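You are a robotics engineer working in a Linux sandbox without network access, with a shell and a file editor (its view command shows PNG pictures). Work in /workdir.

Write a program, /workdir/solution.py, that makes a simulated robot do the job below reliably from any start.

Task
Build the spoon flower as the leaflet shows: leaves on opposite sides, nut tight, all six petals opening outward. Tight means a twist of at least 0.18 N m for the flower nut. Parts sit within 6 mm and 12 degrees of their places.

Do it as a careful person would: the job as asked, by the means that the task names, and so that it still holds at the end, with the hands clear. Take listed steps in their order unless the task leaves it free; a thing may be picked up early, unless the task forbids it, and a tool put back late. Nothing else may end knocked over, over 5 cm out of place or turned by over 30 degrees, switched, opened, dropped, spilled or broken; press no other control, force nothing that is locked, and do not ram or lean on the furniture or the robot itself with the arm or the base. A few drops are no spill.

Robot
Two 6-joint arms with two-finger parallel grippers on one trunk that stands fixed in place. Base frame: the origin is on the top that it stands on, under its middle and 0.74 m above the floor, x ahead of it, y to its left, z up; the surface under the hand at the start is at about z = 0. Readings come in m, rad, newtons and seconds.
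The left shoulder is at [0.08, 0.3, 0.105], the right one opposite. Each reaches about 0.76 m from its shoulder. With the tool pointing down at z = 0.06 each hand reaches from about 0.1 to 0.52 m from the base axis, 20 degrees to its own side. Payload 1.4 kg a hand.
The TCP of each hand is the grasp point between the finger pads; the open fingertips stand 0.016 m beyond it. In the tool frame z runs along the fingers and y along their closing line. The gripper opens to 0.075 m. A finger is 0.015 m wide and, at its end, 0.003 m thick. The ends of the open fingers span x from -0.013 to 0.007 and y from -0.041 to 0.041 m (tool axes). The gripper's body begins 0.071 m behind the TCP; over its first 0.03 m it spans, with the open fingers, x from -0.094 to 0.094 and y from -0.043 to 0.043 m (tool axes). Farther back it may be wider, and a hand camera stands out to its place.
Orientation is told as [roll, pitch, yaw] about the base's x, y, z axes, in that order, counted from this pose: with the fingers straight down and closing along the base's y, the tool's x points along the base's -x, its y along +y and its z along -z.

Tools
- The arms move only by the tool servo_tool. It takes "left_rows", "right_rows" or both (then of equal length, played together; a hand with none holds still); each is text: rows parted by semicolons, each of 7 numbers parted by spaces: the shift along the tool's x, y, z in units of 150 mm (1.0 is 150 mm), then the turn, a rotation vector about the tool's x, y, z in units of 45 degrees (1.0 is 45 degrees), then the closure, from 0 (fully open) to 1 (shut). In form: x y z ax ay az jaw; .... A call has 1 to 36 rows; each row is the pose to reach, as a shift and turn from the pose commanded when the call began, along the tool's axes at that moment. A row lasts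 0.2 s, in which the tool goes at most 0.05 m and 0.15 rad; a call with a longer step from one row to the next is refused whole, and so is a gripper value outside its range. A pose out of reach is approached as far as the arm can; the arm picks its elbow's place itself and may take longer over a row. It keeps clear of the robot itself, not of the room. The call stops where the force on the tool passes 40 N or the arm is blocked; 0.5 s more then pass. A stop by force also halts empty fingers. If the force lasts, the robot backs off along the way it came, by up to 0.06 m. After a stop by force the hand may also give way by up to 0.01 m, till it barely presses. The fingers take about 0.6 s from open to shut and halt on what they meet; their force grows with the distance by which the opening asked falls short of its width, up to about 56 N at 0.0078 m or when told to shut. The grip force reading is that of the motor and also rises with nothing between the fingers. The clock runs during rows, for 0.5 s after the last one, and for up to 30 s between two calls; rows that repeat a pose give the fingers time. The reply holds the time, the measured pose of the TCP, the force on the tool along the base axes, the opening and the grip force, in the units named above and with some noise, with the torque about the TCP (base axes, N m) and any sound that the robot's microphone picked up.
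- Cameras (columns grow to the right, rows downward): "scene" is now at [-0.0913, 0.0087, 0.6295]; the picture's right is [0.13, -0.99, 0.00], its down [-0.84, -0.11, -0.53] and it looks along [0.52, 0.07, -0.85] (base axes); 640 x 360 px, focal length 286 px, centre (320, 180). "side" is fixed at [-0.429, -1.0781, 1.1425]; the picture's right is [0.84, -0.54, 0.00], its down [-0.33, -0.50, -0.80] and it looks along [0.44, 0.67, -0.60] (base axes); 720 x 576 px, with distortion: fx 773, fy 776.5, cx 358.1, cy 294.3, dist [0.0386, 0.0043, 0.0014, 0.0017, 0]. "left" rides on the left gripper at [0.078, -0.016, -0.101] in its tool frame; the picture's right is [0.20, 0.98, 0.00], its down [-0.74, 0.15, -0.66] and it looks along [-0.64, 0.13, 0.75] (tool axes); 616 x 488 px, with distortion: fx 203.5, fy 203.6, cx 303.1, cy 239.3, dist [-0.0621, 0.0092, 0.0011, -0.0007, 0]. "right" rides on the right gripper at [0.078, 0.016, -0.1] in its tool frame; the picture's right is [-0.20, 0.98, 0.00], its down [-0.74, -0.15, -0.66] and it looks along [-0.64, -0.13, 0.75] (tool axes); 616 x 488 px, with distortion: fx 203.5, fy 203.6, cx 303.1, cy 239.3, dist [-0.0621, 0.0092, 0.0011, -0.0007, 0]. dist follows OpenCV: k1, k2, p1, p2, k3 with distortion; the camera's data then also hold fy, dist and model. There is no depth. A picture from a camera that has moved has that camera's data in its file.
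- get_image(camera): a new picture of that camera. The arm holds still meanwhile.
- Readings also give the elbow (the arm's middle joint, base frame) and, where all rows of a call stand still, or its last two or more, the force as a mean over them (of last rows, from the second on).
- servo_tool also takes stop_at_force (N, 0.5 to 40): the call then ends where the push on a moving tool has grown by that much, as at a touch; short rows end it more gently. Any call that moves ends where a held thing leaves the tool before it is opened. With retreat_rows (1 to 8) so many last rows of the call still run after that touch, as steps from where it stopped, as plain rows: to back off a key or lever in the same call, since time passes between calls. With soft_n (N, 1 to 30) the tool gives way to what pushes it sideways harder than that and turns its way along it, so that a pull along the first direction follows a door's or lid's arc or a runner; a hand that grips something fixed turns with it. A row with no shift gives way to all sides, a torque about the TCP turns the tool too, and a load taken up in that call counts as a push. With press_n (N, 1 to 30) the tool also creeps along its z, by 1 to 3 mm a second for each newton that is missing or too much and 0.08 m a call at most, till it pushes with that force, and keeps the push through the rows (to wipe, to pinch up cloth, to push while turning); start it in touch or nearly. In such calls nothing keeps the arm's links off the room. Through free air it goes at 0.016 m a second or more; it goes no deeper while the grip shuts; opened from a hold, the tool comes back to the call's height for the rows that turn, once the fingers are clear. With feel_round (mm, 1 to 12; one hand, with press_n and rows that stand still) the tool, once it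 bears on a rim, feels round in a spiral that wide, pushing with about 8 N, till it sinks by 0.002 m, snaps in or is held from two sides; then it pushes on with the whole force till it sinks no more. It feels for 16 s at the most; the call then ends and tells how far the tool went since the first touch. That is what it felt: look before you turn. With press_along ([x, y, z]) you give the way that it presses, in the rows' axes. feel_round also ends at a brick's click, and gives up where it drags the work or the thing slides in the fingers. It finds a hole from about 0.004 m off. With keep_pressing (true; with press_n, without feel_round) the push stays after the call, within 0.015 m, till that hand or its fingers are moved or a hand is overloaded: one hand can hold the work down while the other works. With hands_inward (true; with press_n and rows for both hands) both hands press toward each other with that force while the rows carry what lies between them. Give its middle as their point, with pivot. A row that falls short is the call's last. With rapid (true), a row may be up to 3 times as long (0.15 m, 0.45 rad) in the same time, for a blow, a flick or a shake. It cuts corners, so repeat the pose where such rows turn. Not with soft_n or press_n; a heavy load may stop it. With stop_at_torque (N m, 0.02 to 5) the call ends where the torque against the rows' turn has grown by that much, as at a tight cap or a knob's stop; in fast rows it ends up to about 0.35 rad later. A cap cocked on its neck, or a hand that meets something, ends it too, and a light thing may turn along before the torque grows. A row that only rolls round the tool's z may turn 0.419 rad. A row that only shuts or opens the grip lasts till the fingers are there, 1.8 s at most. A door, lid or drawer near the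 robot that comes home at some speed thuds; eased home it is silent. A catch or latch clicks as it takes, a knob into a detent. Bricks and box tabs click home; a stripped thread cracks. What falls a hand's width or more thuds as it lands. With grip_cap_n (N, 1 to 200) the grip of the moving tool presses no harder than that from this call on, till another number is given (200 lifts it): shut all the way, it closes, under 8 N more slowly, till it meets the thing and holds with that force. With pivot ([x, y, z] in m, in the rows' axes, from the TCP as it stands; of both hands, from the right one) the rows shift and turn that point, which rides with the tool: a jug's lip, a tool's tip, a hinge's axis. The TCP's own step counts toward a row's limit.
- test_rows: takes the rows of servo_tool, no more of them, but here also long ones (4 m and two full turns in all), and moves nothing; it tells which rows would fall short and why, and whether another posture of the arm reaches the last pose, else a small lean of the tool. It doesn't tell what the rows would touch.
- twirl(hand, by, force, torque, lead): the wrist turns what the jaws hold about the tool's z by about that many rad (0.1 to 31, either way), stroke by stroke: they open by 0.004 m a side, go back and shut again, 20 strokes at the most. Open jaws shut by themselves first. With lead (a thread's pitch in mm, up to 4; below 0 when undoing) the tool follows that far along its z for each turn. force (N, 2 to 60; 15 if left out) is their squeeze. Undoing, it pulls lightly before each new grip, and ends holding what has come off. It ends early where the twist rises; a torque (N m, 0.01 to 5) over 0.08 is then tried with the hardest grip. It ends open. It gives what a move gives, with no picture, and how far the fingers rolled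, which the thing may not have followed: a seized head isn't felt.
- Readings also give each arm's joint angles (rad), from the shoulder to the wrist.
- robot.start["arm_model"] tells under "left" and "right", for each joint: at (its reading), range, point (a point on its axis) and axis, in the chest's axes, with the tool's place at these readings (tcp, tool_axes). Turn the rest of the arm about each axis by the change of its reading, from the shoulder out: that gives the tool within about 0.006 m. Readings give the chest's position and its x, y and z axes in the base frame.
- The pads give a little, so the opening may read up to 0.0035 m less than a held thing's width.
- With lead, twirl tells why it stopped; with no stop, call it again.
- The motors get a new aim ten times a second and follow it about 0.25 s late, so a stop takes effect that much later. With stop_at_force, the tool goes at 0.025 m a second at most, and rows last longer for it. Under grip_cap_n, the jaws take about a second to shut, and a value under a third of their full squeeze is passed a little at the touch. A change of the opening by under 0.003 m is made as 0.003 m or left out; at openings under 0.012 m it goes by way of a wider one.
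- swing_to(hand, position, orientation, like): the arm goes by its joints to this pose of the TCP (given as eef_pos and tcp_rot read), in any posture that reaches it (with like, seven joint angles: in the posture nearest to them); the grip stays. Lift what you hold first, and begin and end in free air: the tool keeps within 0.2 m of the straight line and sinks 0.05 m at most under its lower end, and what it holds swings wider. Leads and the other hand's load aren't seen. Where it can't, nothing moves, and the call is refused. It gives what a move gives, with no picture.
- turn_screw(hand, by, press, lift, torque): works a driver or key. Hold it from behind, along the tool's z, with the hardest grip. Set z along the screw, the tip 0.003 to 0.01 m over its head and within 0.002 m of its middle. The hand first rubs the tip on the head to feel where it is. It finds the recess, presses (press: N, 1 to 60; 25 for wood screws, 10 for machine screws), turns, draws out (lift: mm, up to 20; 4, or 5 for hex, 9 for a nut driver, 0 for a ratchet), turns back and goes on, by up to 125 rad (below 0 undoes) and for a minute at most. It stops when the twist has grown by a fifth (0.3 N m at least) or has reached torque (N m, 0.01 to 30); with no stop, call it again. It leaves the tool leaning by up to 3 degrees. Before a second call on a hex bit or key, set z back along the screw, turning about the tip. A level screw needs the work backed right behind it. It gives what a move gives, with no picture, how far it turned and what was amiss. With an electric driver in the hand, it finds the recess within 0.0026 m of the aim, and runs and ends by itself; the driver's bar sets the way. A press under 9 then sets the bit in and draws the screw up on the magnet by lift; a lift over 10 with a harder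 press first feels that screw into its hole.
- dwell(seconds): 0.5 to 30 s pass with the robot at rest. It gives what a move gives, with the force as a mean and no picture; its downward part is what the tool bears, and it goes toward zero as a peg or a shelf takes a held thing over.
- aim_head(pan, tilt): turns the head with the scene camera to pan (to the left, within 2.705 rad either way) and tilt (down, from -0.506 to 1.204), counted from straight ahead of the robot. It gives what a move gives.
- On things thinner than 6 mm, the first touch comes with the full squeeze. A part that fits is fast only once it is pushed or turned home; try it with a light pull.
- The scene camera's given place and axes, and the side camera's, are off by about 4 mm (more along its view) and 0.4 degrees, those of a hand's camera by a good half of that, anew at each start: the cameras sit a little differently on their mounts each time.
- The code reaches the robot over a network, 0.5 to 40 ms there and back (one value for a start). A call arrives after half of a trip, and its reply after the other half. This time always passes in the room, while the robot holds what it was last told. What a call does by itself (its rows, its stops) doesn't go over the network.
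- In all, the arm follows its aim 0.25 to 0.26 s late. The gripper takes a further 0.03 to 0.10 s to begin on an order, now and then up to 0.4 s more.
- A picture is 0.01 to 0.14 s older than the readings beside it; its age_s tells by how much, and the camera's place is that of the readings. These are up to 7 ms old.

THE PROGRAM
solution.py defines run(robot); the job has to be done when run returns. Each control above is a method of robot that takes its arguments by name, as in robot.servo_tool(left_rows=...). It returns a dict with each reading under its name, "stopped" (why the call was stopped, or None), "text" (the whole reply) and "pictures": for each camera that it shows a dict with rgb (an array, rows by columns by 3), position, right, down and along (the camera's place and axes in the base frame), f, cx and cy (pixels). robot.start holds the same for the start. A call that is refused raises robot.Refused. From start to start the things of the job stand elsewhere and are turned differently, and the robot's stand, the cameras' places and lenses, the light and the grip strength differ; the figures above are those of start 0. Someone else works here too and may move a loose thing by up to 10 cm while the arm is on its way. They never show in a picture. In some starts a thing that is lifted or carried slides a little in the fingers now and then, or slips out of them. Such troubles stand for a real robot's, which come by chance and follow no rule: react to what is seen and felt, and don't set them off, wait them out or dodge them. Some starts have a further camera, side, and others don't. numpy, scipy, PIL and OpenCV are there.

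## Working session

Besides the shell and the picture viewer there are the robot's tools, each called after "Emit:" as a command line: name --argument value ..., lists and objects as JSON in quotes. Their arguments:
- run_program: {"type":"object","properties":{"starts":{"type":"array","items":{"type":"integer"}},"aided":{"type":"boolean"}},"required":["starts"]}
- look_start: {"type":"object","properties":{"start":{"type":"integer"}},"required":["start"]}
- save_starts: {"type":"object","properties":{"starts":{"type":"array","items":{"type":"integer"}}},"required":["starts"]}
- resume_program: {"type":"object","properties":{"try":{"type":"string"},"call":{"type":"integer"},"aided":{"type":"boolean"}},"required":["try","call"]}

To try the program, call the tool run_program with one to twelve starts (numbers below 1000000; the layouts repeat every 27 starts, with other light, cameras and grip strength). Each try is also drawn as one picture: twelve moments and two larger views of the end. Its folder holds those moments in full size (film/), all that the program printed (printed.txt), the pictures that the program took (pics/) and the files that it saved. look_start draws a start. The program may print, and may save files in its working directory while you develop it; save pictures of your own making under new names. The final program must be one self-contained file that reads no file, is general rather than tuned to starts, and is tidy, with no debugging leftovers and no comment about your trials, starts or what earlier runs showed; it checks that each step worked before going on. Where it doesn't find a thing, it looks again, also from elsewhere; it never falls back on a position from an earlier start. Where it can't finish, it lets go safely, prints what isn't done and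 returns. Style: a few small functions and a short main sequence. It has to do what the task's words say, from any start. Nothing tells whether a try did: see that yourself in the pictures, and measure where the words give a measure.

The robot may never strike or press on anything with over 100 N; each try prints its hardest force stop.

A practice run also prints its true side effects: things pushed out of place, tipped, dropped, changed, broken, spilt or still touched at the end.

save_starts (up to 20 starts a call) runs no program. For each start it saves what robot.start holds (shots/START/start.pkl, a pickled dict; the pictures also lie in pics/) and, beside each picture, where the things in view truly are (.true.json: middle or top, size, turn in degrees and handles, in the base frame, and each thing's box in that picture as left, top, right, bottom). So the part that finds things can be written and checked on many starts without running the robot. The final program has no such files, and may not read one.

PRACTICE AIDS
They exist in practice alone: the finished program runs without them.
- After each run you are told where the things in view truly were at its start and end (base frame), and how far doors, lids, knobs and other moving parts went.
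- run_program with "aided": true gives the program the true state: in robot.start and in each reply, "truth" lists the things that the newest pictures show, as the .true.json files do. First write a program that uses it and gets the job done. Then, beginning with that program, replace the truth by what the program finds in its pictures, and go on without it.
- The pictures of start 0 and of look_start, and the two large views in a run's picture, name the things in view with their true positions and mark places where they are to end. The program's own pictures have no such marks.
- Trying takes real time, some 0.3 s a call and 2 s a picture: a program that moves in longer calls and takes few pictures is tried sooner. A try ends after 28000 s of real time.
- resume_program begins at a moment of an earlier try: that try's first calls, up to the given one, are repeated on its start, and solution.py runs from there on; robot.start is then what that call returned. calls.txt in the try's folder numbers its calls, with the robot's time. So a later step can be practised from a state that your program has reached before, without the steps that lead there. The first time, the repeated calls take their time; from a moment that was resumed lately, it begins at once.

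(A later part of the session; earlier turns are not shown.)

```bash
cd /workdir; cat src/d_fit.py src/e_arm.py src/f_room.py
```

```text
# ---------------------------------------------------------------- fitting shapes to the edges in pictures

def tones(view):
    """Lightness and two colour channels, all independent of the exposure."""
    if not hasattr(view, "tones"):
        log = np.log(cv2.GaussianBlur(view.rgb.astype(np.float32), (0, 0), 0.7) + 12)
        r, g, b = cv2.split(log)
        colour = cv2.GaussianBlur(np.dstack([2 * (r - g), r + g - 2 * b]), (0, 0), 0.6)
        view.tones = np.dstack([(r + 2 * g + b) / 4, colour])
    return view.tones


def sample(image, pixels):
    flat = pixels.reshape(-1, 2).astype(np.float32)
    flat = np.pad(flat, ((0, -len(flat) % 512 or 512 * (not len(flat))), (0, 0))).reshape(-1, 512, 2)
    values = cv2.remap(image, flat, None, cv2.INTER_LINEAR, borderMode=cv2.BORDER_REPLICATE)
    return values.reshape(flat.size // 2, -1)[:pixels.size // 2].reshape(pixels.shape[:-1] + image.shape[2:])


def outline(shape, T, view, screens=()):
    """Points (in the shape's frame) of the edges that the view shows, and their outward normals in the picture."""
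    eye = apply(inv(T), view.eye)[0]
    point, along, left, right = np.swapaxes(shape.edges, 0, 1)
    a, b = ((eye - point) * left).sum(1) > 0, ((eye - point) * right).sum(1) > 0
    keep = (a != b) | (a & b & ((left * right).sum(1) < 0.7))
    point, along = point[keep], along[keep] * np.where(a[keep], -1, 1)[:, None]
    keep = view.inside(view.project(apply(T, point)))
    for solid in shape.solids:
        keep &= ~solid.hides(eye, point, -0.1 * MM)
    for solids, S in list(screens) + ([(hand_solids(view.gap), view.hand)] if view.arm else []):
        for solid in solids:
            keep &= ~solid.hides(apply(inv(S), view.eye)[0], apply(inv(S) @ T, point), 0.8 * MM)
    point, along = point[keep], along[keep]
    step = view.project(apply(T, point + along * MM)) - view.project(apply(T, point))
    return point, unit(step)[:, ::-1] * [1, -1]


def nearest_edges(view, pixels, normals, reach):
    """How far along its normal each pixel is from an edge, and how clear that edge is (0 to 1)."""
    offsets = np.arange(-reach - 1, reach + 1.01, 0.5)
    strip = sample(tones(view), pixels[:, None] + offsets[:, None] * normals[:, None])
    slope = norm(strip[:, 2:] - strip[:, :-2], axis=-1)
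    peak = (slope[:, 1:-1] >= slope[:, :-2]) & (slope[:, 1:-1] >= slope[:, 2:])
    merit = peak * np.sqrt(slope[:, 1:-1]) * np.exp(-0.7 * (offsets[2:-2] / reach) ** 2)
    i, k = np.arange(len(pixels)), merit.argmax(1) + 1
    before, at, after = slope[i, k - 1], slope[i, k], slope[i, k + 1]
    between = np.clip(0.5 * (before - after) / (before - 2 * at + after - 1e-9), -0.5, 0.5)
    return offsets[k + 1] + 0.5 * between, peak[i, k - 1] * at ** 2 / (at ** 2 + 0.04 ** 2)


def colour_edges(view, pixels, outward, reach, colour):
    """The same for the edges at which that colour ends."""
    width = 5 if reach > 15 else 3
    offsets = np.arange(-reach - width, reach + width + 1)
    strip = sample(view.colours, (pixels[:, None] + offsets[:, None] * outward[:, None]).round()) == list(COLOURS).index(colour)
    drop = ndimage.correlate1d(strip / width, [1] * width + [0] + [-1] * width)[:, width:-width]
    best = (drop - 0.2 * (offsets[width:-width] / reach) ** 2).argmax(1)
    return offsets[width + best], (drop[np.arange(len(best)), best] > 0.7) * view.shows(pixels) * 0.3


def evidence(shape, T, view, reach, screens=(), colour=None):
    """Normal equations for the twist that takes the shape's edges to those in the picture, and how well each is met."""
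    points, normals = outline(shape, T, view, screens)
    points = apply(T, points)
    pixels = view.project(points)
    if colour and reach > 5:
        miss, clear = colour_edges(view, pixels, normals, reach, colour)
    else:
        miss, clear = nearest_edges(view, pixels, normals, reach)
    pull = ((view.project(points + 1e-5 * np.eye(3)[:, None]) - pixels) * normals).sum(-1).T / 1e-5
    J = np.c_[pull, np.cross(points, pull)]
    density = min(1, view.f[0] * 2 * MM / norm(T[:3, 3] - view.eye))
    trust = density * clear / (1 + (miss / (0.35 * reach)) ** 2) ** 2 / (0.4 * reach) ** 2
    return J.T @ (J * trust[:, None]), J.T @ (trust * miss), clear * np.exp(-0.5 * (miss / 0.6) ** 2)


def fit(shape, T, views, spread, reaches=(4, 3, 2, 2, 1.5, 1.5), screens=(), loose=0.7 * MM, colour=None):
    """Refines a pose. The spread tells how far it may move along and about its own axes. Each camera may
    be off by loose across its ray, and by more along it, since a thing's size tells little of its distance.
    Returns the pose and how well each of its edge points is met."""
    start, offsets = T, np.zeros((len(views), 3))
    doubts = [loose ** 2 * np.eye(3) + np.outer(ray, ray) * 0.05 ** 2 for ray in [T[:3, 3] - view.eye for view in views]]
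    weight = inv(block_diag(np.diag(np.square(spread)), *doubts))
    for reach in reaches:
        H, g, found = weight.copy(), -weight @ np.r_[untwist(inv(start) @ T), offsets.ravel()], [np.zeros(1)]
        for k, view in enumerate(views):
            seen = shift(*offsets[k]) @ T
            A, b, met = evidence(shape, seen, view, reach, screens, colour)
            M = np.c_[adjoint(seen), np.kron(np.eye(len(views))[k], np.eye(6, 3))]
            H, g, found = H + M.T @ A @ M, g + M.T @ b, found + [met]
        change = np.linalg.solve(H, g)
        T, offsets = T @ twist(change[:6]), offsets + change[6:].reshape(-1, 3)
    return T, np.concatenate(found)


def calibrate(arms, views, things, reaches):
    """Adjusts the arms' errors and the things' poses together till all pictures agree."""
    starts = [thing.T for thing in things]
    blocks = [error_weight(arm.side) for arm in arms] + [np.diag(JOINT_NOISE ** -2)] * len(views)
    blocks += [np.diag(thing.spread ** -2) for thing in things]
    weight, cuts = block_diag(*blocks), np.cumsum([len(block) for block in blocks])[:-1]
    column = dict(zip([*arms, *views, *things], np.split(np.arange(len(weight)), cuts)))
    for reach in reaches:
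        state = np.concatenate([arm.errors - ERROR_MEAN for arm in arms] + [view.noise for view in views]
                               + [untwist(inv(start) @ thing.T) for start, thing in zip(starts, things)])
        H, g = weight.copy(), -weight @ state
        for view in views:
            motion = view.motion()
            for thing in things:
                if norm(thing.middle - view.eye) < 0.55:
                    A, b, _ = evidence(thing.shape, thing.T, view, reach, colour=KINDS[thing.kind][0])
                    M, k = np.c_[-motion, adjoint(thing.T)], np.r_[column[view.arm], column[view], column[thing]]
                    H[np.ix_(k, k)] += M.T @ A @ M
                    g[k] += M.T @ b
        change = np.linalg.solve(H, g)
        for arm in arms:
            arm.errors = arm.errors + change[column[arm]]
        for view in views:
            view.noise = view.noise + change[column[view]]
            view.place()
        for thing in things:
            thing.T = thing.T @ twist(change[column[thing]])
# ---------------------------------------------------------------- arms

WIGGLE = np.array([0.4, 0.42, -0.7, 0.8, 0.8, 0.8]) * DEG   # twice this, to and fro, just frees the joints from friction


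class Arm:
    """An arm, with the model that turns its readings into true poses."""

    def __init__(self, robot, side):
        self.robot, self.side = robot, side
        self.errors, self.play = ERROR_MEAN.copy(), np.zeros(6)
        self.q, self.jaw, self.bias = None, 0.0, np.zeros(6)
        self.read(robot.start)
        self.resume()

    def read(self, reply):
        T = shift(*reply[self.side + "_eef_pos"])
        T[:3, :3] = Rotation.from_euler("xyz", reply[self.side + "_tcp_rot"]).as_matrix()
        q = backward(self.side, T @ DOWN)
        if self.q is not None:
            self.play = np.clip(self.play + np.where(abs(q - self.q) > 0.1 * DEG, q - self.q, 0) / (0.25 * DEG), -1, 1)
        self.q, self.gap, self.reply = q, reply[self.side + "_finger_gap"], reply

    def resume(self):
        """Makes the present pose the commanded one."""
        self.command = forward(self.side, self.q)
        angles = Rotation.from_matrix((self.command @ DOWN)[:3, :3]).as_euler("xyz")
        self.read(self.robot.swing_to(hand=self.side, position=self.command[:3, 3].tolist(), orientation=angles.tolist()))

    @property
    def base(self):
        return shift(*SHOULDER[self.side]) @ twist(self.errors[13:19]) @ shift(*-SHOULDER[self.side])

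    def mount(self):
        return MOUNT[self.side] @ twist(self.errors[-6:])

    def offsets(self, q):
        return self.errors[:6] - self.errors[6:12] * self.play + self.errors[12] * sag(self.side, q)

    def true(self, q):
        return self.base @ forward(self.side, q + self.offsets(q))

    @property
    def pose(self):
        return self.true(self.q)

    def joints(self, T):
        """The readings at which the hand has that true pose."""
        q = backward(self.side, inv(self.base) @ T)
        return q - self.offsets(q - self.errors[:6])

    def send(self, path, **options):
        """Commands one set of joint angles a row."""
        for at in range(0, len(path), 36):
            poses = forward(self.side, np.array(path[at:at + 36]))
            rows = [np.r_[untwist(T) / np.repeat([0.15, np.pi / 4], 3), self.jaw] for T in inv(self.command) @ poses]
            text = "; ".join(" ".join(f"{x:.7f}" for x in row) for row in rows)
            self.read(self.robot.servo_tool(**{self.side + "_rows": text}, **options))
            self.command = poses[-1]
            if self.reply["stopped"] or any("out of reach" in key for key in self.reply):
                reason = self.reply["stopped"] or "out of reach"
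                self.resume()
                raise Failed(f"the {self.side} arm stopped: {reason}")

    def steps(self, path, stride=1.0):
        """The way through these joint angles, cut into rows."""
        rows, last = [], backward(self.side, self.command)
        for q in path:
            T = forward(self.side, np.linspace(last, q, 12))
            moves = np.array([untwist(step) for step in inv(T[:-1]) @ T[1:]])
            size = 11 * max(norm(moves[:, :3], axis=1).max() / 0.04, norm(moves[:, 3:], axis=1).max() / 0.125)
            rows += list(np.linspace(last, q, max(1, int(np.ceil(size / stride))) + 1)[1:])
            last = q
        return rows

    def travel(self, path, stride=1.0):
        self.send(self.steps(path, stride) + [path[-1]] * 2)

    def wiggle(self, path, strength=2.3, fade=4):
        """Follows the path with a slight tremble, which frees the joints from friction and then dies away."""
        sizes = np.r_[np.full(len(path), strength), np.linspace(strength, 1.4, fade + 1)[1:], 0]
        path = np.array(list(path) + [path[-1]] * (fade + 1))
        size = WIGGLE + [0, abs(sag(self.side, path[-1])[1]), 0, 0, 0, 0]     # a loaded shoulder has more friction
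        self.send(path - self.bias + np.outer(sizes * (-1) ** np.arange(len(sizes)), size), rapid=True)

    def settle(self, T, within=0.6 * MM, tries=3):
        """Brings the hand, in free air, exactly to a pose nearby."""
        for _ in range(tries):
            q = self.joints(T)
            self.wiggle(self.steps([q], 0.3), 3.1, 10)
            self.bias = np.clip(self.bias + 0.4 * (self.q - q), -0.7 * DEG, 0.7 * DEG)
            if norm((self.pose - T)[:3, 3]) < within:
                break

    def glide(self, start, end, step=2 * MM, strength=2.3):
        """Moves the hand slowly along a straight line."""
        move = untwist(inv(start) @ end)
        n = max(2, int(np.ceil(max(norm(move[:3]) / step, norm(move[3:]) / (15 * step)))))
        self.wiggle(self.joints(np.array([start @ twist(move * (i + 1) / n) for i in range(n)])), strength)

    def grip(self, gap, force=200):
        """Opens the fingers to that gap, or for 0 shuts them with that force."""
        self.jaw = float(np.clip(1 - gap / 0.075, 0, 1))
        self.send([backward(self.side, self.command)] * (2 if gap else 6), grip_cap_n=force)
# ---------------------------------------------------------------- keeping clear of things

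def chain(p, q, radius, n):
    """Balls (x, y, z, radius) along a line, from millimetres."""
    return np.c_[np.linspace(p, q, n), np.full(n, radius)] * MM


def finger_balls():
    balls = []
    for z in (14.5, 10, 4, -3, -12, -24, -40, -58):
        radius, back = 1.5 + (16 - z) * 0.116, -8.5 - (16 - z) * 0.89
        balls.append(chain((6.5 - radius, radius, z), (back + radius, radius, z), radius, 5))
    return np.vstack(balls)


FINGER_BALLS = finger_balls()
HAND_BALLS = np.vstack([chain((-16, y, -90), (-86, y, -90), 25, 4) for y in (-25, 0, 25)]
                       + [chain((-44, 0, -125), (-44, 0, -170), 35, 2), chain((0, 0, -130), (70, 0, -130), 14, 4)])
LENS_BALL = np.array([[92, 20, -120, 24]]) * MM
LINK_BALLS = {1: chain((0, 0, 60), (0, 0, 264), 42, 5), 2: np.r_[chain((0, -18, 0), (0, 18, 0), 45, 2),
              chain((-60, 0, 50), (-60, 0, 245), 38, 5)],
              3: np.r_[chain((0, 0, 37), (0, 0, 74), 45, 2), chain((-40, 0, 74), (-70, 0, 74), 31, 2)]}
GUARD = chain((-20, -40, -90), (-20, 40, -90), 45, 2)   # the hand as the robot's own guard against collisions sees it
TRUNK = np.vstack([chain((0, 0, 10), (0, 0, 50), 50, 2), chain((0, 0, 80), (-120, 0, 450), 30, 10)]
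                  + [chain(s / MM - [0, 0, 85], s / MM, 73, 3) for s in SHOULDER.values()])


def carry(T, balls):
    centres = apply(T, balls[:, :3])
    return np.concatenate([centres, np.broadcast_to(balls[:, 3:], centres.shape[:-1] + (1,))], -1)


def hand_balls(side, gap):
    finger = FINGER_BALLS + [0, gap / 2, 0, 0]
    return np.vstack([finger, finger * [1, -1, 1, 1], HAND_BALLS, LENS_BALL * [1, 1 if side == "right" else -1, 1, 1]])


def body(arm, q, gap):
    """Balls that cover the hand, and others that cover the arm."""
    hand = arm.true(q)
    F = frames(arm.side, backward(arm.side, hand))
    links = np.concatenate([carry(F[j], balls) for j, balls in LINK_BALLS.items()], -2)
    return carry(hand, hand_balls(arm.side, gap)), links


def apart(balls, others):
    """The least distance between two sets of balls."""
    centres = norm(balls[..., :, None, :3] - others[..., None, :, :3], axis=-1)
    return (centres - balls[..., :, None, 3] - others[..., None, :, 3]).min((-1, -2))


class Space:
    """The free space of one arm, as things stand."""

    def __init__(self, arm, other, points, limits):
        self.arm, self.tree, self.limits = arm, cKDTree(points), limits
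        self.other = np.array([[0, 0, -9, 0]])
        if other:
            hand, links = body(other, other.q, other.gap)
            self.other = np.vstack([hand[:2 * len(FINGER_BALLS):7], hand[2 * len(FINGER_BALLS):], links])

    def free(self, balls):
        """How far the balls are from the things and from the bench."""
        distance = self.tree.query(balls[..., :3], distance_upper_bound=0.09)[0]
        return (np.minimum(distance, balls[..., 2]) - balls[..., 3]).min(-1)

    def clearance(self, q, gap, load=None):
        """The room left at these joint angles; all but the fingers need 8 mm more."""
        hand, links = body(self.arm, q, gap)
        fingers, bulk = np.split(hand, [2 * len(FINGER_BALLS)], -2)
        outer = np.concatenate([fingers[..., ::7, :], bulk], -2)
        whole = np.concatenate([outer, links], -2)
        inside = np.minimum(whole[..., :3] - self.limits[0], self.limits[1] - whole[..., :3]).min(-1) - whole[..., 3]
        guard = np.concatenate([outer, carry(self.arm.true(q), GUARD)], -2)
        room = [self.free(bulk), self.free(links), apart(guard, TRUNK), apart(guard, links[..., :5, :]),
                apart(links[..., 5:, :], TRUNK), apart(whole, self.other) - 10 * MM, inside.min(-1)]
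        room = np.minimum(np.min(room, 0) - 8 * MM, self.free(fingers))
        if load is not None:
            load = carry(self.arm.true(q), load)
            room = np.min([room, self.free(load), apart(load[..., ::5, :], np.r_[TRUNK, self.other])], 0)
        return np.where(slack(q) > 0, room, -1)

    def advance(self, a, b, gap, load, ends, margin):
        """How far the straight way between joint angles stays clear by the margin, or near its ends by what they have."""
        q = np.linspace(a, b, 2 + int(abs(b - a).max() / 0.04))
        tips = forward(self.arm.side, q)[:, :3, 3]
        need = np.min([np.minimum(room - MM + 12 * margin * norm(tips - tip, axis=1), margin) for tip, room in ends], 0)
        for at in range(0, len(q), 12):
            tight = np.flatnonzero(self.clearance(q[at:at + 12], gap, load) < need[at:at + 12])
            if len(tight):
                return q[max(0, at + tight[0] - 2)]
        return b

    def route(self, start, goal, gap, load=None):
        """Joint angles that lead to the goal: two trees of free ways grow, mostly upward, till they meet."""
        side, pair = self.arm.side, np.array([start, goal])
        ends = list(zip(forward(side, pair)[:, :3, 3], self.clearance(pair, gap, load)))
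        for margin in 15 * MM, 8 * MM, 2 * MM:
            advance = functools.partial(self.advance, gap=gap, load=load, ends=ends, margin=margin)
            trees, new = [[[start]], [[goal]]], [start]
            for attempt in range(200):
                grown, facing = trees[attempt % 2], trees[1 - attempt % 2]
                if attempt:
                    way = grown[RNG.integers(len(grown)) * RNG.integers(2)]
                    raised = shift(*RNG.normal(0, 0.02 + attempt * 5e-4, 2), RNG.uniform(0.02, 0.2)) @ forward(side, way[-1])
                    aim = np.clip(backward(side, raised) + RNG.normal(0, attempt * 3e-3, 6), LOW + 0.1, HIGH - 0.1)
                    new = way + [advance(way[-1], aim)]
                    if norm(new[-1] - way[-1]) < 0.05:
                        continue
                    grown.append(new)
                rest = min(facing, key=lambda way: norm(way[-1] - new[-1]))
                end = advance(rest[-1], new[-1])
                if end is new[-1]:
                    way = (new + rest[::-1])[::1 - 2 * (attempt % 2)]
                    for i in range(len(way)):
                        far = next((k for k in range(len(way) - 1, i + 1, -1) if advance(way[i], way[k]) is way[k]), i + 1)
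                        del way[i + 1:far]
                    return way[1:]
                if norm(end - rest[-1]) > 0.05:
                    facing.append(rest + [end])
        raise Failed(f"no free way for the {side} arm")
```

```bash
cd /workdir; cat src/g_world.py src/h_grasp.py src/i_find.py
```

```text
# ---------------------------------------------------------------- what is known of the bench

FOLDED = np.array([0, -20, 75, 80, 0, 0]) * DEG
FIXTURES = "stand", "stem board", "petal board"
STEPS = ["sleeve", "leaf", "sleeve", "leaf", "sleeve", "holder", "disc", "nut"] + ["petal"] * 6


class Part:
    def __init__(self, kind, T, score=1.0):
        self.kind, self.shape, self.T, self.score = kind, SHAPES[kind], T, score
        self.arm, self.hold = None, None
        self.spread = np.array([0.03, 0.03, 1e-4, 1e-4, 1e-4, 0.2] if kind in FIXTURES else [5 * MM] * 3 + [0.1] * 3)

    @property
    def middle(self):
        return apply(self.T, self.shape.middle)[0]

    def load(self):
        """Balls that cover the part, in the frame of the hand that holds it."""
        points = apply(self.hold, thin(self.shape.skin, 5 * MM))
        return np.c_[points, np.full(len(points), MM)]


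class World:
    def __init__(self, robot):
        self.robot, self.left, self.right = robot, Arm(robot, "left"), Arm(robot, "right")
        self.arms, self.parts, self.built, self.end = (self.left, self.right), [], [], None
        self.stand = Part("stand", turn("z", -np.pi / 2))       # its x is the way that the first leaf points
        self.clutter, self.limits = np.array([[0, 0, -1.0]]), np.array([[-0.35, -0.8, -1], [0.9, 0.9, 2]])

    def other(self, arm):
        return self.right if arm is self.left else self.left

    def look(self, arm=None):
        """A picture by the arm's camera, or else by the head's."""
        camera, balls = arm.side if arm else "scene", [np.minimum(TRUNK, [9, 9, 9, 45 * MM])]
        for each in self.arms:
            hand, links = body(each, each.q, each.gap)
            balls += [links + [0, 0, 0, 10 * MM]] + ([] if each is arm else [hand + [0, 0, 0, 3 * MM]])
        return View(self.robot.get_image(camera=camera)["pictures"][camera], arm, np.vstack(balls))

    def loose(self, kind):
        return [part for part in self.parts if part.kind == kind]

    def missing(self, kind):
        return STEPS[len(self.built):].count(kind)

    def held(self, arm):
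        return next((part for part in self.parts if part.arm is arm), None)

    def space(self, arm, without=(), alone=False):
        """The arm's free space; alone, the other arm is taken to be out of the way."""
        for part in self.parts:
            if part.arm:
                part.T = part.arm.pose @ part.hold
        things = [part for part in self.parts if part.arm is not arm and part not in without]
        points = np.vstack([self.clutter] + [apply(part.T, part.shape.skin) for part in things])
        return Space(arm, None if alone else self.other(arm), points, self.limits)

    def move(self, arm, T):
        """Takes the hand to a pose along a free way, sending the other arm off if it is in the way."""
        part, goal = self.held(arm), arm.joints(T)
        load = part.load() if part else None
        room = [self.space(arm, alone=alone).clearance(goal, arm.gap, load) for alone in (False, True)]
        if room[1] < -2 * MM:
            raise Failed(f"the {arm.side} arm has no room where it is to go")
        if room[0] < min(room[1], 10 * MM):
            self.park(self.other(arm))
        try:
            way = self.space(arm).route(arm.q, goal, arm.gap, load)
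        except Failed:
            self.park(self.other(arm))
            way = self.space(arm).route(arm.q, goal, arm.gap, load)
        for q in way:
            arm.travel([q])

    def park(self, arm):
        """Folds the arm up, turned away from the other one."""
        part = self.held(arm)
        load, space = part.load() if part else None, self.space(arm)
        folded = FOLDED + np.outer([25, 10, 0, -10], [DEG if arm is self.left else -DEG, 0, 0, 0, 0, 0])
        for q in space.route(arm.q, folded[np.minimum(space.clearance(folded, arm.gap, load), 0.02).argmax()], arm.gap, load):
            arm.travel([q])
# ---------------------------------------------------------------- choosing a grasp

PAD = shift(2 * MM, 0, 11.5 * MM)      # the spot on the finger pads that meets a part
BOWL = np.array([21.3, 0, 50.1])       # where a petal is widest
WIDTH = {"sleeve": 16 * MM, "leaf": 18 * MM, "holder": 47.2 * MM, "disc": 30 * MM, "nut": 25 * MM, "petal": 37 * MM}
SPARE, LIFT = 12 * MM, 35 * MM         # how much wider than a part the fingers open, and from how high they come
LYING = {"leaf": turn("y", 20 * DEG), "petal": turn("y", 58 * DEG)}


@functools.cache
def grasps(kind):
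    """Poses of the hand in the part's frame."""
    around = np.arange(0, 360, 12)
    spots, yaws, tilts = {
        "sleeve": ([(0, 0, 18), (0, 0, 25)], around, np.arange(0, 91, 9)),
        "leaf": ([(0, 0, 6), (0, 0, 8.5)], (-150, -30, 30, 150), np.arange(-20, 66, 5)),
        "holder": ([(0, 0, 12.5)], np.arange(30, 360, 60), np.arange(-10, 46, 5)),
        "disc": ([(0, 0, 7.7)], around, np.arange(0, 41, 5)),
        "nut": ([(0, 0, 19)], around, np.arange(0, 41, 5)),
        "petal": ([BOWL], (0, 180), np.arange(-180, 180, 4)),
    }[kind]
    poses = np.array([shift(*np.array(spot) * MM) @ pointing(yaw * DEG, tilt * DEG) @ inv(PAD)
                      for spot in spots for yaw in yaws for tilt in tilts])
    balls = carry(poses, hand_balls("left", WIDTH[kind] + 4 * MM))
    return poses[(cKDTree(SHAPES[kind].skin).query(balls[..., :3])[0] - balls[..., 3]).min(1) > MM]


def room_at(space, poses, gap, load=None):
    """The clearance at these hand poses; out of easy reach it is negative."""
    q = space.arm.joints(poses)
    room, near = np.full(poses.shape[:-2], -1.0), slack(q) > 4 * DEG
    if near.any():
        room[near] = space.clearance(q[near], gap, load)
    return room


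def room_to_pick(space, poses, width):
    """The clearance while the hand comes down to these poses and shuts."""
    room = room_at(space, poses, width + SPARE)
    for lift, gap in (LIFT, width + SPARE), (LIFT / 3, width + SPARE), (0, width):
        good = room > -2 * MM
        room[good] = np.minimum(room[good], room_at(space, shift(z=lift) @ poses[good], gap))
    return room


def resting(kind, x, y, yaw, lean=None):
    """The pose of a part that rests on the bench."""
    lean = LYING.get(kind, np.eye(4)) if lean is None else lean
    middle = apply(lean, SHAPES[kind].middle)[0]
    return shift(x, y) @ turn("z", yaw) @ shift(-middle[0], -middle[1], -apply(lean, SHAPES[kind].points)[:, 2].min()) @ lean


def better_place(world, part, wanted):
    """An arm, a grasp and a place to put the part, from where the left hand can take it as wanted."""
    width, best = WIDTH[part.kind], (-np.inf, None)
    spaces = {arm: world.space(arm, [part], alone=True) for arm in world.arms}
    rooms = {arm: room_to_pick(space, part.T @ grasps(part.kind), width) for arm, space in spaces.items()}
    least = min(MM, max(room.max() for room in rooms.values()) - MM)
    if least < -3 * MM:
        raise Failed(f"no room to take a {part.kind}")
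    lean = turn("y", np.pi / 2) if part.kind == "sleeve" and abs(part.T[2, 2]) < 0.5 else None
    for attempt in range(600):
        place = resting(part.kind, RNG.uniform(0.12, 0.5), RNG.uniform(-0.2, 0.5), RNG.uniform(0, 2 * np.pi), lean)
        if spaces[world.left].tree.query(apply(place, part.shape.skin[::10]))[0].min() < 22 * MM:
            continue
        after = min(room_to_pick(spaces[world.left], place @ wanted[::1 + len(wanted) // 40], width).max(), 3 * MM)
        for arm, room in rooms.items():
            good = np.flatnonzero(room >= least)
            good = RNG.permutation(good)[:40]
            there = room_to_pick(spaces[arm], place @ grasps(part.kind)[good], width)
            merit = np.minimum(room[good], 5 * MM) + np.minimum(there, 3 * MM) + max(after, -0.02) - norm(place[:2, 3] - [0.3, 0.2]) / 200
            if len(good) and there[merit.argmax()] > 0 and merit.max() > best[0]:
                best = merit.max(), (arm, grasps(part.kind)[good[merit.argmax()]], place, after > 0)
        if attempt > 60 and best[1] and best[1][3]:
            break
    if not best[1]:
        raise Failed(f"no place for a {part.kind}")
    return best[1][:3]
# ---------------------------------------------------------------- finding things in pictures

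# Colours, as two channels less those of the bench.
COLOURS = {"bench": (0, 0), "wood": (0.34, 0.75), "green": (-0.65, 0.15), "orange": (0.8, 0.95), "yellow": (0.35, 1.5),
           "steel": (-0.07, -0.22), "slate": (-0.15, -0.48)}
# Each kind of thing: its colour and the pitches in which it can lie.
KINDS = {"stand": ("slate", [0]), "stem board": ("wood", [0]), "petal board": ("wood", [0]),
         "holder": ("steel", [0, 180]), "petal": ("steel", [58, -130]), "leaf": ("green", [20, -150]),
         "sleeve": ("green", [0, 90]), "disc": ("orange", [0]), "nut": ("yellow", [0, 93, 180])}
# Turns that leave a part's outline much the same.
TWINS = {kind: [frame @ turn(axis, np.pi) @ inv(frame) for axis in "xyz"] for kind, frame in BOWLS.items()}
TWINS["holder"] = turn("z", np.array([15, 30, 45]) * DEG)
PITCH = 3 * MM


def grid(x, y, z, pitch):
    return np.stack(np.meshgrid(*[np.arange(a, b + pitch / 2, pitch) for a, b in (x, y, z)], indexing="ij"), -1)


def bench_tone(views, cells):
    """The tone in which these pictures mostly show the cells."""
    tone = np.vstack([sample(tones(view), view.project(cells))[view.shows(view.project(cells))] for view in views])
    usual = np.median(tone, 0)
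    for share in 0.6, 0.4, 0.3, 0.2, 0.2:
        usual = tone[np.argsort((abs(tone - usual) / [0.5, 0.1, 0.15]).max(1))[:int(len(tone) * share) + 1]].mean(0)
    return usual


def colours(tone):
    """The number of each pixel's colour."""
    label = norm(tone[:, :, None, 1:] - np.float32(list(COLOURS.values())), axis=-1).argmin(-1).astype(np.uint8)
    for ground, scale in (0, [0.3, 9, 9]), (1, [9, 9, 0.2]):    # steel mirrors the bench and the wood, but not quite
        odd = np.zeros(label.shape)
        for width in 9, 2, 1, 1:
            bare = np.float32((label == ground) & (odd < width))
            usual = cv2.blur(bare[..., None] * tone, (91, 91)) / (cv2.blur(bare, (91, 91))[..., None] + 1e-3)
            odd = norm((tone - usual) / np.float32(scale), axis=-1)
        label[(label == ground) & (odd > 1)] = list(COLOURS).index("steel")
    return label


def vote(view, cells, labels):
    """The label that the view sees at each cell, and how much its vote weighs."""
    pixels = view.project(cells)
    return sample(labels, pixels.round()), view.shows(pixels) / np.maximum(norm(cells - view.eye, axis=-1), 0.25) ** 3


class Votes:
    """For each small cell above the bench, the share of the cameras that see it in each colour."""

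    def __init__(self, views, end):
        self.cells = grid((-0.05, 0.7), (end - 0.9, end + 0.03), (0, 0.06), PITCH).astype(np.float32)
        self.share = np.zeros((len(COLOURS),) + self.cells.shape[:-1], np.float32)
        self.weight, self.views = np.full_like(self.share[0], 10), []
        cells = self.cells[30:180:3, 50:-10:3, 0]
        self.bench = {arm: bench_tone([view for view in views if view.arm is arm], cells) for arm in {v.arm for v in views}}
        for view in views:
            self.add(view)

    def add(self, view):
        self.views.append(view)
        view.colours = colours(tones(view) - self.bench[view.arm])
        for row, cells in enumerate(self.cells.reshape(len(self.cells), -1, 3)):
            seen, weight = (each.reshape(self.weight.shape[1:]) for each in vote(view, cells, view.colours))
            self.weight[row] += weight
            self.share[:, row] += (np.equal.outer(range(len(COLOURS)), seen) - self.share[:, row]) * (weight / self.weight[row])

    def at(self, colour, points):
        index = np.moveaxis((points - self.cells[0, 0, 0]) / PITCH, -1, 0)
        return ndimage.map_coordinates(self.share[list(COLOURS).index(colour)], index, order=1, mode="nearest")

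    def peaks(self, kind, count):
        """Places where the kind's colour stands out in a patch of about its size."""
        size = np.sort(np.ptp(SHAPES[kind].points, axis=0))[0 if kind == "stand" else 1] / PITCH / 3.5
        share = self.share[list(COLOURS).index(KINDS[kind][0])]
        patch = ndimage.gaussian_filter(share, (size, size, 1)) - ndimage.gaussian_filter(share, (2 * size, 2 * size, 1))
        top = patch.max(2)
        i, j = np.nonzero((top == ndimage.maximum_filter(top, int(2 * size) + 1)) & (top > 0.025))
        return self.cells[i, j, patch[i, j].argmax(1)][np.argsort(-top[i, j])[:count]].astype(float)

    def nearest(self, point):
        return sorted((v for v in self.views if v.shows(v.project(point))), key=lambda v: norm(v.eye - point))[:8]


@functools.cache
def probes(kind, pitch):
    """The pose of a thing that lies at the origin in that pitch, points just inside its outline and others just outside."""
    lean = turn("y", pitch * DEG)
    skin = apply(lean, SHAPES[kind].skin)
    origin = shift(*-skin[:, :2].mean(0), -skin[:, 2].min())
    skin = apply(origin, skin)
    skin = skin[skin[:, 2] < (0.021 if kind == "stand" else 1)]
    width, seen = np.ptp(skin[:, 1]), skin[RNG.integers(len(skin), size=9000)]
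    step = unit(RNG.normal(size=seen.shape) * [1, 1, 0]) * RNG.uniform(6 * MM, 6 * MM + width / 5, (len(seen), 1))
    outside = cKDTree(skin[:, :2]).query((seen + step)[:, :2])[0] > 4 * MM
    return origin @ lean, seen[outside][:150], (seen + step)[outside][:150]


def guess(votes, kind, pitch, place, yaw):
    """The pose near that place and yaw that best suits the votes, and how well it does."""
    colour, (lying, inside, outside) = KINDS[kind][0], probes(kind, pitch)
    size = np.ptp(inside[:, :2], axis=0).max()
    tries = RNG.uniform(-1, 1, (300, 4)) * [size / 5, size / 5, 8 * MM, np.pi / 2] + [*place[:2], 5 * MM, yaw]
    for scale in 0.7, 0.4, 0.2, 0.1, 0:
        tries[:, 2] = tries[:, 2].clip(0, 11 * MM * (size < 0.1))
        T = shift(*tries[:, :3].T) @ turn("z", tries[:, 3])
        merit = (votes.at(colour, apply(T, inside)) - votes.at(colour, apply(T, outside))).mean(1)
        order = np.argsort(-merit)
        tries = tries[order[:20]].repeat(8, 0) + RNG.normal(0, scale, (160, 4)) * [size / 12, size / 12, 8 * MM, 0.4]
    return T[order[0]] @ lying, merit[order[0]]


def examine(votes, kind, place, earlier=(), rounds=1):
    """The part of that kind that best suits the pictures of that place. Its score is the share of its edges that they show."""
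    shape, (colour, pitches), views = SHAPES[kind], KINDS[kind], votes.nearest(place)

    def best_of(poses, reaches=(5, 4, 3, 2, 2, 1.5)):
        fits = [fit(shape, T, views, [8 * MM] * 3 + [10 * DEG] * 3, reaches, loose=1.2 * MM, colour=colour) for T in poses]
        return max(fits, key=lambda each: (each[1] - 0.25).sum())

    guesses = [guess(votes, kind, pitch, place, yaw) for pitch in pitches for yaw in (0, np.pi)]
    guesses = [T for T, merit in guesses if merit > 0.15]
    if len(views) < 2 or not guesses:
        return Part(kind, shift(*place), 0)
    T, met = best_of(guesses, (10, 8, 6, 6, 4, 3, 2, 2, 1.5))
    for _ in range(rounds if met.mean() > 0.28 else 0):
        T, met = best_of([T, *earlier] + [T @ twin for twin in TWINS.get(kind, ())])
        jolts = RNG.normal(size=(3, 6)) * np.repeat([1.5 * MM, 5 * DEG], 3)
        T, met = best_of([T] + [T @ shift(*shape.middle) @ twist(jolt) @ shift(*-shape.middle) for jolt in jolts])
    return Part(kind, T, met.mean())


def clutter(views, things, end):
    """Points on all else that stands on the bench: columns as high as most cameras see something unknown."""
    cells = grid((0.13, 0.73), (end - 0.9, end - 0.04), (0, 0.28), 2 * PITCH).astype(np.float32)
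    known = np.vstack([apply(thing.T, thing.shape.skin) for thing in things])
    against, votes = np.zeros((2,) + cells.shape[:-1], np.float32)
    for view in views:
        printed = norm(np.gradient(tones(view)[..., 0]), axis=0) > 0.04
        unknown = cv2.morphologyEx(np.uint8(printed | (view.colours > 0)), cv2.MORPH_CLOSE, np.ones((13, 13)))
        covered = np.zeros_like(unknown)
        for thing in things:
            for solid in thing.shape.solids:
                pixels = view.project(apply(thing.T, solid.points))
                cv2.fillConvexPoly(covered, cv2.convexHull(pixels.astype(np.int32)), 1)
        seen, weight = vote(view, cells, unknown & ~cv2.dilate(covered, np.ones((7, 7))))
        against, votes = against + weight * (1 - seen), votes + weight
    filled = np.minimum.accumulate(against <= 0.3 * votes, -1)
    filled &= filled[..., 2:3] & (cKDTree(known[:, :2]).query(cells[..., :1, :2])[0] > 0.01)
    return cells[filled & ~ndimage.binary_erosion(filled)].astype(float)
```

```bash
cd /workdir; cat src/j_survey.py dev2.py x1.py data.py viz.py mock3.py
```

```text
# ---------------------------------------------------------------- looking over the bench

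def bench_end(view):
    """The y of the bench's left end."""
    cells = grid((-0.05, 0.5), (-0.2, 1.1), (0, 0), 4 * MM)[:, :, 0]
    pixels = view.project(cells)
    tone, shown = sample(tones(view), pixels), view.shows(pixels)
    usual = np.median(tone[shown & (abs(cells) < 0.2).all(-1)], 0)
    bare = shown & (abs(tone - usual) < [0.55, 0.1, 0.15]).all(-1)
    label = cv2.connectedComponents(bare.astype(np.uint8))[1]
    bare &= np.bincount(label.ravel())[label] > 400
    return cells[0, np.flatnonzero(bare.sum(0) > 8)[-1], 1]


def wake(world):
    """Lifts both hands, finds the bench's end and takes all that stands on the bench to be tall."""
    for arm in world.arms:
        arm.travel([FOLDED + [arm.q[0], 0, 0, 0, 0, 0]])
    world.robot.aim_head(pan=0.4, tilt=1.05)
    world.end = bench_end(world.look())
    world.limits[1, 1] = world.end + 0.045
    world.clutter = np.vstack([grid((0.26, 0.54), (-0.8, 1), (0.195, 0.195), 0.01).reshape(-1, 3),
                               grid((0.54, 0.8), (-0.8, 1), (0.2, 0.28), 0.01).reshape(-1, 3)])


def postures(arm, targets, count):
    """Random joint angles that are turned toward the targets, and the poses of the hand and of its camera."""
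    q = RNG.uniform(LOW + 0.12, HIGH - 0.12, (count, 6))
    q[:, 0] = heading(targets[RNG.integers(len(targets), size=count)] - SHOULDER[arm.side]) + RNG.normal(0, 0.3, count)
    hand = arm.true(q)
    return q, hand, hand @ arm.mount()


def in_sight(arm, cameras, targets, margin):
    """Which targets lie in the picture of each camera pose, by that margin beside the arm's own hand."""
    P = apply(inv(cameras), targets)
    shown = (abs(P[..., :2]) + 2 * margin < [1.3, 1.05] * P[..., 2:]).all(-1)
    for solid in hand_solids(arm.gap):
        shown[shown] = ~solid.hides(arm.mount()[:3, 3], apply(arm.mount(), P[shown]), margin)
    return shown


def lookouts(world, arm, targets, count, covered):
    """Hand poses that show the targets from near by, above all those that are little covered so far."""
    q, hand, camera = postures(arm, targets, 150000)
    eye = camera[:, :3, 3]
    good = np.flatnonzero((camera[:, 2, 2] < -0.55) & (abs(eye[:, 2] - 0.27) < 0.09) & (hand[:, 2, 3] > 0.16)
                          & (abs(eye - targets.mean(0))[:, :2] < [0.35, 0.55]).all(1))[:2500]
    good = good[world.space(arm).clearance(q[good], arm.gap) > 15 * MM]
    q, hand, eye = q[good], hand[good], eye[good, None]
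    worth = in_sight(arm, camera[good], targets, 5 * MM) * eye[..., 2] / np.maximum(norm(targets - eye, axis=-1), 0.28) ** 5
    chosen = []
    for _ in range(count):
        best = np.log(20 + covered + worth).sum(1).argmax()
        chosen.append(best)
        covered += worth[best]
        worth[norm(eye - eye[best], axis=(1, 2)) < 0.08] *= 0.2
    return hand[sorted(chosen, key=lambda i: q[i, 5])]


def tour(world):
    """Pictures of the work place by both hands' cameras."""
    targets = grid((0.02, 0.62), (world.end - 0.76, world.end), (0, 0), 0.05).reshape(-1, 3)
    views, covered = [], np.zeros(len(targets))
    for arm, count in (world.right, 10), (world.left, 14):
        world.park(world.other(arm))
        for T in lookouts(world, arm, targets, count, covered):
            world.move(arm, T)
            views.append(world.look(arm))
    return views


def viewpoint(world, arm, point, eyes, rises, size, alone=False):
    """The hand pose from which the camera adds most to what these eyes tell of a thing of that size at the point.
    It looks down at a slope between the rises. Returns the doubt that is left and the pose."""
    def told(eye):
        ray = unit(point - eye)
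        return (np.eye(3) - ray[:, :, None] * ray[:, None]) / np.maximum(norm(point - eye, axis=1), 0.1 + size)[:, None, None] ** 2

    q, hand, camera = postures(arm, point[None], 100000)
    eye, space = camera[:, :3, 3], world.space(arm, alone=alone)
    rise = unit(eye - point)[:, 2]
    good = np.flatnonzero((rise > rises[0]) & (rise < rises[1]) & (norm(eye - point, axis=1) > 0.08 + size))
    good = good[in_sight(arm, camera[good], point, size / 2)[:, 0]]
    doubt = np.full(len(q), np.inf)
    doubt[good] = np.trace(inv(told(np.reshape(eyes, (-1, 3))).sum(0) + told(eye[good]) + 5 * np.eye(3)), axis1=1, axis2=2)
    for some in np.array_split(good[np.argsort(doubt[good])], 1 + len(good) // 100):
        some = some[space.clearance(q[some], arm.gap) > 10 * MM]
        rays = point + unit(eye[some] - point)[:, None] * np.arange(size, 0.09, 2 * MM)[:, None]
        for i in some[space.tree.query(rays)[0].min(1) > 3 * MM]:
            sight = np.c_[np.linspace(point, eye[i], 40)[4:], np.zeros(36)]
            if alone or apart(sight, np.vstack(body(world.other(arm), world.other(arm).q, world.other(arm).gap))) > 3 * MM:
                return doubt[i], hand[i]
    return np.inf, None


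def look_closer(world, point, count, rises, size):
    """Near pictures of a point from different sides."""
    views = []
    for _ in range(count):
        eyes = [view.eye for view in views]
        doubt, T, arm = min(((*viewpoint(world, arm, point, eyes, rises, size, True), arm) for arm in world.arms), key=first)
        with contextlib.suppress(Failed):
            if T is not None:
                world.move(arm, T)
                views.append(world.look(arm))
    return views


def find_fixtures(world, views):
    """Finds the stand and the boards, and by them the errors of the arms."""
    votes, things = Votes(views, world.end), []
    for kind in FIXTURES:
        places = [p for p in votes.peaks(kind, 8) if all(norm((p - thing.middle)[:2]) > 0.1 for thing in things)]
        T, merit = max((guess(votes, kind, 0, p, 0) for p in places), key=lambda each: each[1], default=(None, 0))
        if merit < 0.15:
            raise Failed(f"the {kind} is not in sight")
        things.append(Part(kind, T))
    calibrate(world.arms, views, things, (50, 40, 30, 24, 18, 12, 8, 6, 4, 3, 2, 2))
    for board in things[1:]:
        ways = [board.T, board.T @ turn("z", np.pi)]
        board.T = max(ways, key=lambda T: sum(evidence(board.shape, T, view, 2)[2].sum() for view in views))
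    return things


def find_parts(world, votes, kind, count):
    """Adds the parts of a kind to the world; doubtful ones are looked at again from near by."""
    def is_new(part):
        alike = [apply(p.T, p.shape.skin) for p in world.parts if p.kind == "stand" or KINDS[p.kind][0] == KINDS[kind][0]]
        skin = apply(part.T, part.shape.skin)
        return (cKDTree(np.vstack(alike)).query(skin)[0] < 4 * MM).mean() < 0.35 and -6 * MM < skin[:, 2].min() < 0.03

    for part in sorted((examine(votes, kind, place) for place in votes.peaks(kind, 2 * count + 6)), key=lambda p: -p.score):
        if len(world.loose(kind)) < count and part.score > 0.3 and is_new(part):
            if part.score < 0.66:
                for view in look_closer(world, part.middle, 2, (0.55, 1), 0.04):
                    votes.add(view)
                part = examine(votes, kind, part.middle, [part.T], 2)
            if part.score > 0.4 and is_new(part):
                world.parts.append(part)


def orient_stand(world, views):
    """Finds how the stand is turned, by the flats of its stem and by what is on it."""
    stand = world.stand
    upper = stand.shape.near([0, 0, 0.15], 0.1)
    turns = np.arange(-30, 30, 3) * DEG
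    fits = [fit(upper, stand.T @ turn("z", yaw), views, [MM] * 3 + [1e-5] * 3, (3, 2, 1.5))[1] for yaw in turns]
    merit = ndimage.gaussian_filter1d([(met - 0.25).sum() for met in fits], 1, mode="wrap")
    stand.T = stand.T @ turn("z", turns[merit.argmax()])


def survey(world):
    """Looks over the bench and finds the stand, the loose parts and all that is in the way."""
    views = tour(world)
    things = find_fixtures(world, views)
    world.stand.T = shift(*things[0].T[:3, 3]) @ turn("z", heading(world.stand.T[:3, 0]))
    world.parts = [world.stand] + things[1:]
    votes = Votes(views, world.end)
    world.clutter = clutter(views, world.parts, world.end)
    for kind in "holder", "petal", "leaf", "sleeve", "disc", "nut":
        if world.missing(kind):
            find_parts(world, votes, kind, world.missing(kind))
    near = look_closer(world, apply(world.stand.T, [0, 0, 0.15])[0], 4, (0.1, 0.6), 0.012 + 0.02 * (len(world.built) > 6))
    calibrate(world.arms, votes.views + near, world.parts, (4, 3, 2, 2, 1.5, 1.5))
    orient_stand(world, near)
    world.clutter = clutter(views, world.parts, world.end)
"""dev harness, appended to the program for aided runs"""
import sys,pickle,os,time; sys.path.insert(0,'/workdir')
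np.set_printoptions(precision=2,suppress=True,linewidth=200)
NAME={'stem sleeve':'sleeve','spoon leaf':'leaf','petal holder':'holder','centre disc':'disc','flower nut':'nut','spoon petal':'petal','flower stand':'stand','stem parts board':'stem board','petal board':'petal board'}
REC=[];TRUTH={};T0=time.time();LOG=open('log.txt','w',buffering=1); NCALL=[0]
def log(*a): print(f'{time.time()-T0:5.0f} c{NCALL[0]} v{len(REC)}',*a,file=LOG)
class Spy:
    def __init__(s,r): s.r=r
    def __getattr__(s,k):
        f=getattr(s.r,k)
        if not callable(f) or k=='Refused': return f
        def g(**a):
            NCALL[0]+=1; r=f(**a)
            if k=='get_image': s.truth=r.get('truth',[]); TRUTH.update({(t['name'],tuple(t['centre'])):t for t in s.truth})
            return r
        return g
_init=View.__init__
def _hook(s,p,a,b):
    _init(s,p,a,b); s.n=len(REC); REC.append(1)
    pickle.dump((dict(p,rgb=cv2.imencode('.png',p['rgb'])[1]),a and (a.side,a.play.copy(),a.gap),b,a and a.errors),open(f'view{s.n}.pkl','wb'))
View.__init__=_hook
def after(name,f):
    g=globals()[name]
    def h(*a,**k):
        t=time.time(); r=g(*a,**k); f(r,time.time()-t,*a,**k); return r
    globals()[name]=h
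def state(w): return dict(errors=[a.errors for a in w.arms],end=w.end,clutter=w.clutter,parts=[(p.kind,p.T,p.score,p.arm and p.arm.side,p.hold) for p in w.parts],built=w.built,truth=list(TRUTH.values()),views=len(REC),q=[a.q for a in w.arms],jaw=[a.jaw for a in w.arms],bias=[a.bias for a in w.arms],call=NCALL[0])
def report(w):
    tr=lambda p:min([t for t in TRUTH.values() if NAME.get(t['name'])==p.kind],key=lambda t:norm(p.middle-t['centre']),default=dict(centre=[0,0,0],yaw=0,tilt=0))
    off=np.mean([(p.middle-tr(p)['centre'])*[1,1,0] for p in w.parts[:3]],0); out=[]
    for p in w.parts[3:]:
        t=tr(p); out.append(f"{p.kind[:2]}{p.score*100:.0f}/{norm(p.middle-off-t['centre'])/MM:.0f}/{np.arccos(p.T[2,2].clip(-1,1))/DEG-t['tilt']:.0f}")
    return f"yaw {heading(w.stand.T[:3,0])/DEG:.0f} "+' '.join(out)
after('look_closer',lambda r,t,w,p,*a:log('closer',p,[(v.n,v.arm.side[0],round(float(norm(v.eye-p)),2)) for v in r],round(t)))
after('find_fixtures',lambda r,t,*a:log('fixtures',round(t)))
after('find_parts',lambda r,t,w,v,k,n:log('found',k,np.array([p.score for p in w.loose(k)]),round(t)))
def _surveyed(r,t,w): log('survey',report(w)); pickle.dump(state(w),open(f'survey{len(w.built)}.pkl','wb'))
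after('survey',_surveyed)
def run(robot):
    w=World(Spy(robot)); wake(w); survey(w); print(report(w),round(time.time()-T0),len(REC))
"""offline replay of survey records"""
from core import *
import pickle,glob,os,time
NAME={'stem sleeve':'sleeve','spoon leaf':'leaf','petal holder':'holder','centre disc':'disc','flower nut':'nut','spoon petal':'petal'}
def truth_pose(t):
    k=NAME[t['name']]; return k,shift(*t['centre'])@turn('z',t['yaw']*DEG)@turn('y',t['tilt']*DEG)@shift(*-SHAPES[k].middle)
def world():
    w=World.__new__(World); w.robot=None; w.arms=[]
    for side in('left','right'):
        a=Arm.__new__(Arm); a.side=side; a.errors,a.play,a.gap,a.bias=ERROR_MEAN.copy(),np.zeros(6),0.075,np.zeros(6); a.q=FOLDED+[0.4 if side=='left' else -0.4,0,0,0,0,0]; w.arms.append(a)
    w.left,w.right=w.arms; w.parts=[]; w.stand=None; w.limits=np.array([[-0.35,-0.8,-1],[0.9,0.9,2]]); w.clutter=np.array([[0,0,-1.]]); return w
def load(s,cal=True):
    f=sorted(glob.glob(f'/workdir/runs/*_start{s}/survey.pkl'))[-1]; rec,truth,end=pickle.load(open(f,'rb')); w=world(); w.end=end; w.limits[1,1]=end+0.045; V=[]
    for p,a,b in rec:
        arm=None
        if a: arm=getattr(w,a[0]); arm.play,arm.gap=a[1:]
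        V.append(View(dict(p,rgb=cv2.imdecode(p['rgb'],1)),arm,b))
    w.scene=V.pop(0); w.ages=[p.get('age_s') for p,a,b in rec[1:]]
    return w,V,truth
def kind(t): return NAME.get(t['name'],t['name'].replace(' parts','').replace('flower ',''))
def calibrated(s):
    """cached: views calibrated on stand and boards"""
    w,V,truth=load(s); f=f'/tmp/cal{s}.pkl'
    if not os.path.exists(f):
        FLAT=np.array([0.03,0.03,1e-4,1e-4,1e-4,0.2]); Q=Votes(V,w.end); things=[]
        for k in('stand','stem board','petal board'):
            G=[guess(Q,k,0,p,0) for p in Q.peaks(k) if all(norm((p-t.middle)[:2])>0.1 for t in things)]; T,m=max(G,key=lambda g:g[1]); T[2,3]=0
            p=Part(k,T); p.spread=FLAT; things.append(p)
        calibrate(w.arms,V,things,(50,40,30,24,18,12,8,6,4,3,2,2,1.5))
        pickle.dump(([a.errors for a in w.arms],[v.noise for v in V],[(p.kind,p.T) for p in things]),open(f,'wb'))
    E,N,P=pickle.load(open(f,'rb'))
    for a,e in zip(w.arms,E): a.errors=e
    for v,n in zip(V,N): v.noise=n; v.place()
    w.parts=[Part(*p) for p in P]; w.stand=w.parts[0]
    return w,V,truth
def ortho(V,P,far=0.5):
    S=[]
    for v in V:
        px=v.project(P); im=sample(v.rgb,px).astype(np.float16); im[~v.shows(px)|(norm(P-v.eye,axis=-1)>far)]=np.nan; S.append(im)
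    S=np.sort(np.array(S),0); n=(S[...,:1]==S[...,:1]).sum(0); return np.nan_to_num(np.take_along_axis(S,(n//2)[None].clip(max=len(S)-1),0)[0])[...,::-1].astype(np.uint8)
from core import *
from mont import mont
def crop(v,tgt,half=0.04,size=380,marks=(),gamma=0.8):
    """upright virtual view centred on tgt; marks: list of (points3d,colour)"""
    tgt=np.array(tgt,float); z=unit(tgt-v.eye); dist=norm(tgt-v.eye); x=unit(np.cross(z,[0,0,1.])); y=np.cross(z,x)
    u=(np.arange(size)-size/2+.5)/(size/2)*half; U,W=np.meshgrid(u,u)
    px=v.project(tgt+U[...,None]*x+W[...,None]*y).astype(np.float32)
    im=cv2.remap(np.ascontiguousarray(v.rgb[:,:,::-1]),px[...,0],px[...,1],cv2.INTER_CUBIC); im=(255*(im/255.)**gamma).astype(np.uint8)
    for P,c in marks:
        d=np.atleast_2d(P)-v.eye; s=dist/(d@z); a=((d@x)*s/half*size/2+size/2-.5); b=((d@y)*s/half*size/2+size/2-.5)
        for i,j in zip(a,b):
            if abs(i)<1e4 and abs(j)<1e4: cv2.circle(im,(int(i*16),int(j*16)),14,c,-1,cv2.LINE_AA,4)
    return im
def over(v,shape,T,half=0.04,size=380,tgt=None,screens=()):
    tgt=apply(T,shape.points.mean(0))[0] if tgt is None else tgt
    return crop(v,tgt,half,size,[(apply(T,outline(shape,T,v,screens)[0]),(0,0,255))])
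"""dry run of survey with recorded tour views"""
import sys,runpy,os,time; sys.path.insert(0,'/workdir')
from mock import Mock
import pickle,glob,cv2
s=int(sys.argv[1]); m=Mock(s); G=runpy.run_path('/workdir/solution.py'); G=G['run'].__globals__
rec,truth,end=pickle.load(open(sorted(glob.glob(f'/workdir/runs/*_start{s}/survey.pkl'))[-1],'rb'))
def tour(w):
    V=[]; w.park(w.left); w.park(w.right)
    for p,a,b in rec[1:]:
        arm=getattr(w,a[0]); arm.play,arm.gap=a[1:]; V.append(G['View'](dict(p,rgb=cv2.imdecode(p['rgb'],1)),arm,b))
    return V
G['tour']=tour; G['bench_end']=lambda v:end; m.truth=truth; G['run'](m)
```

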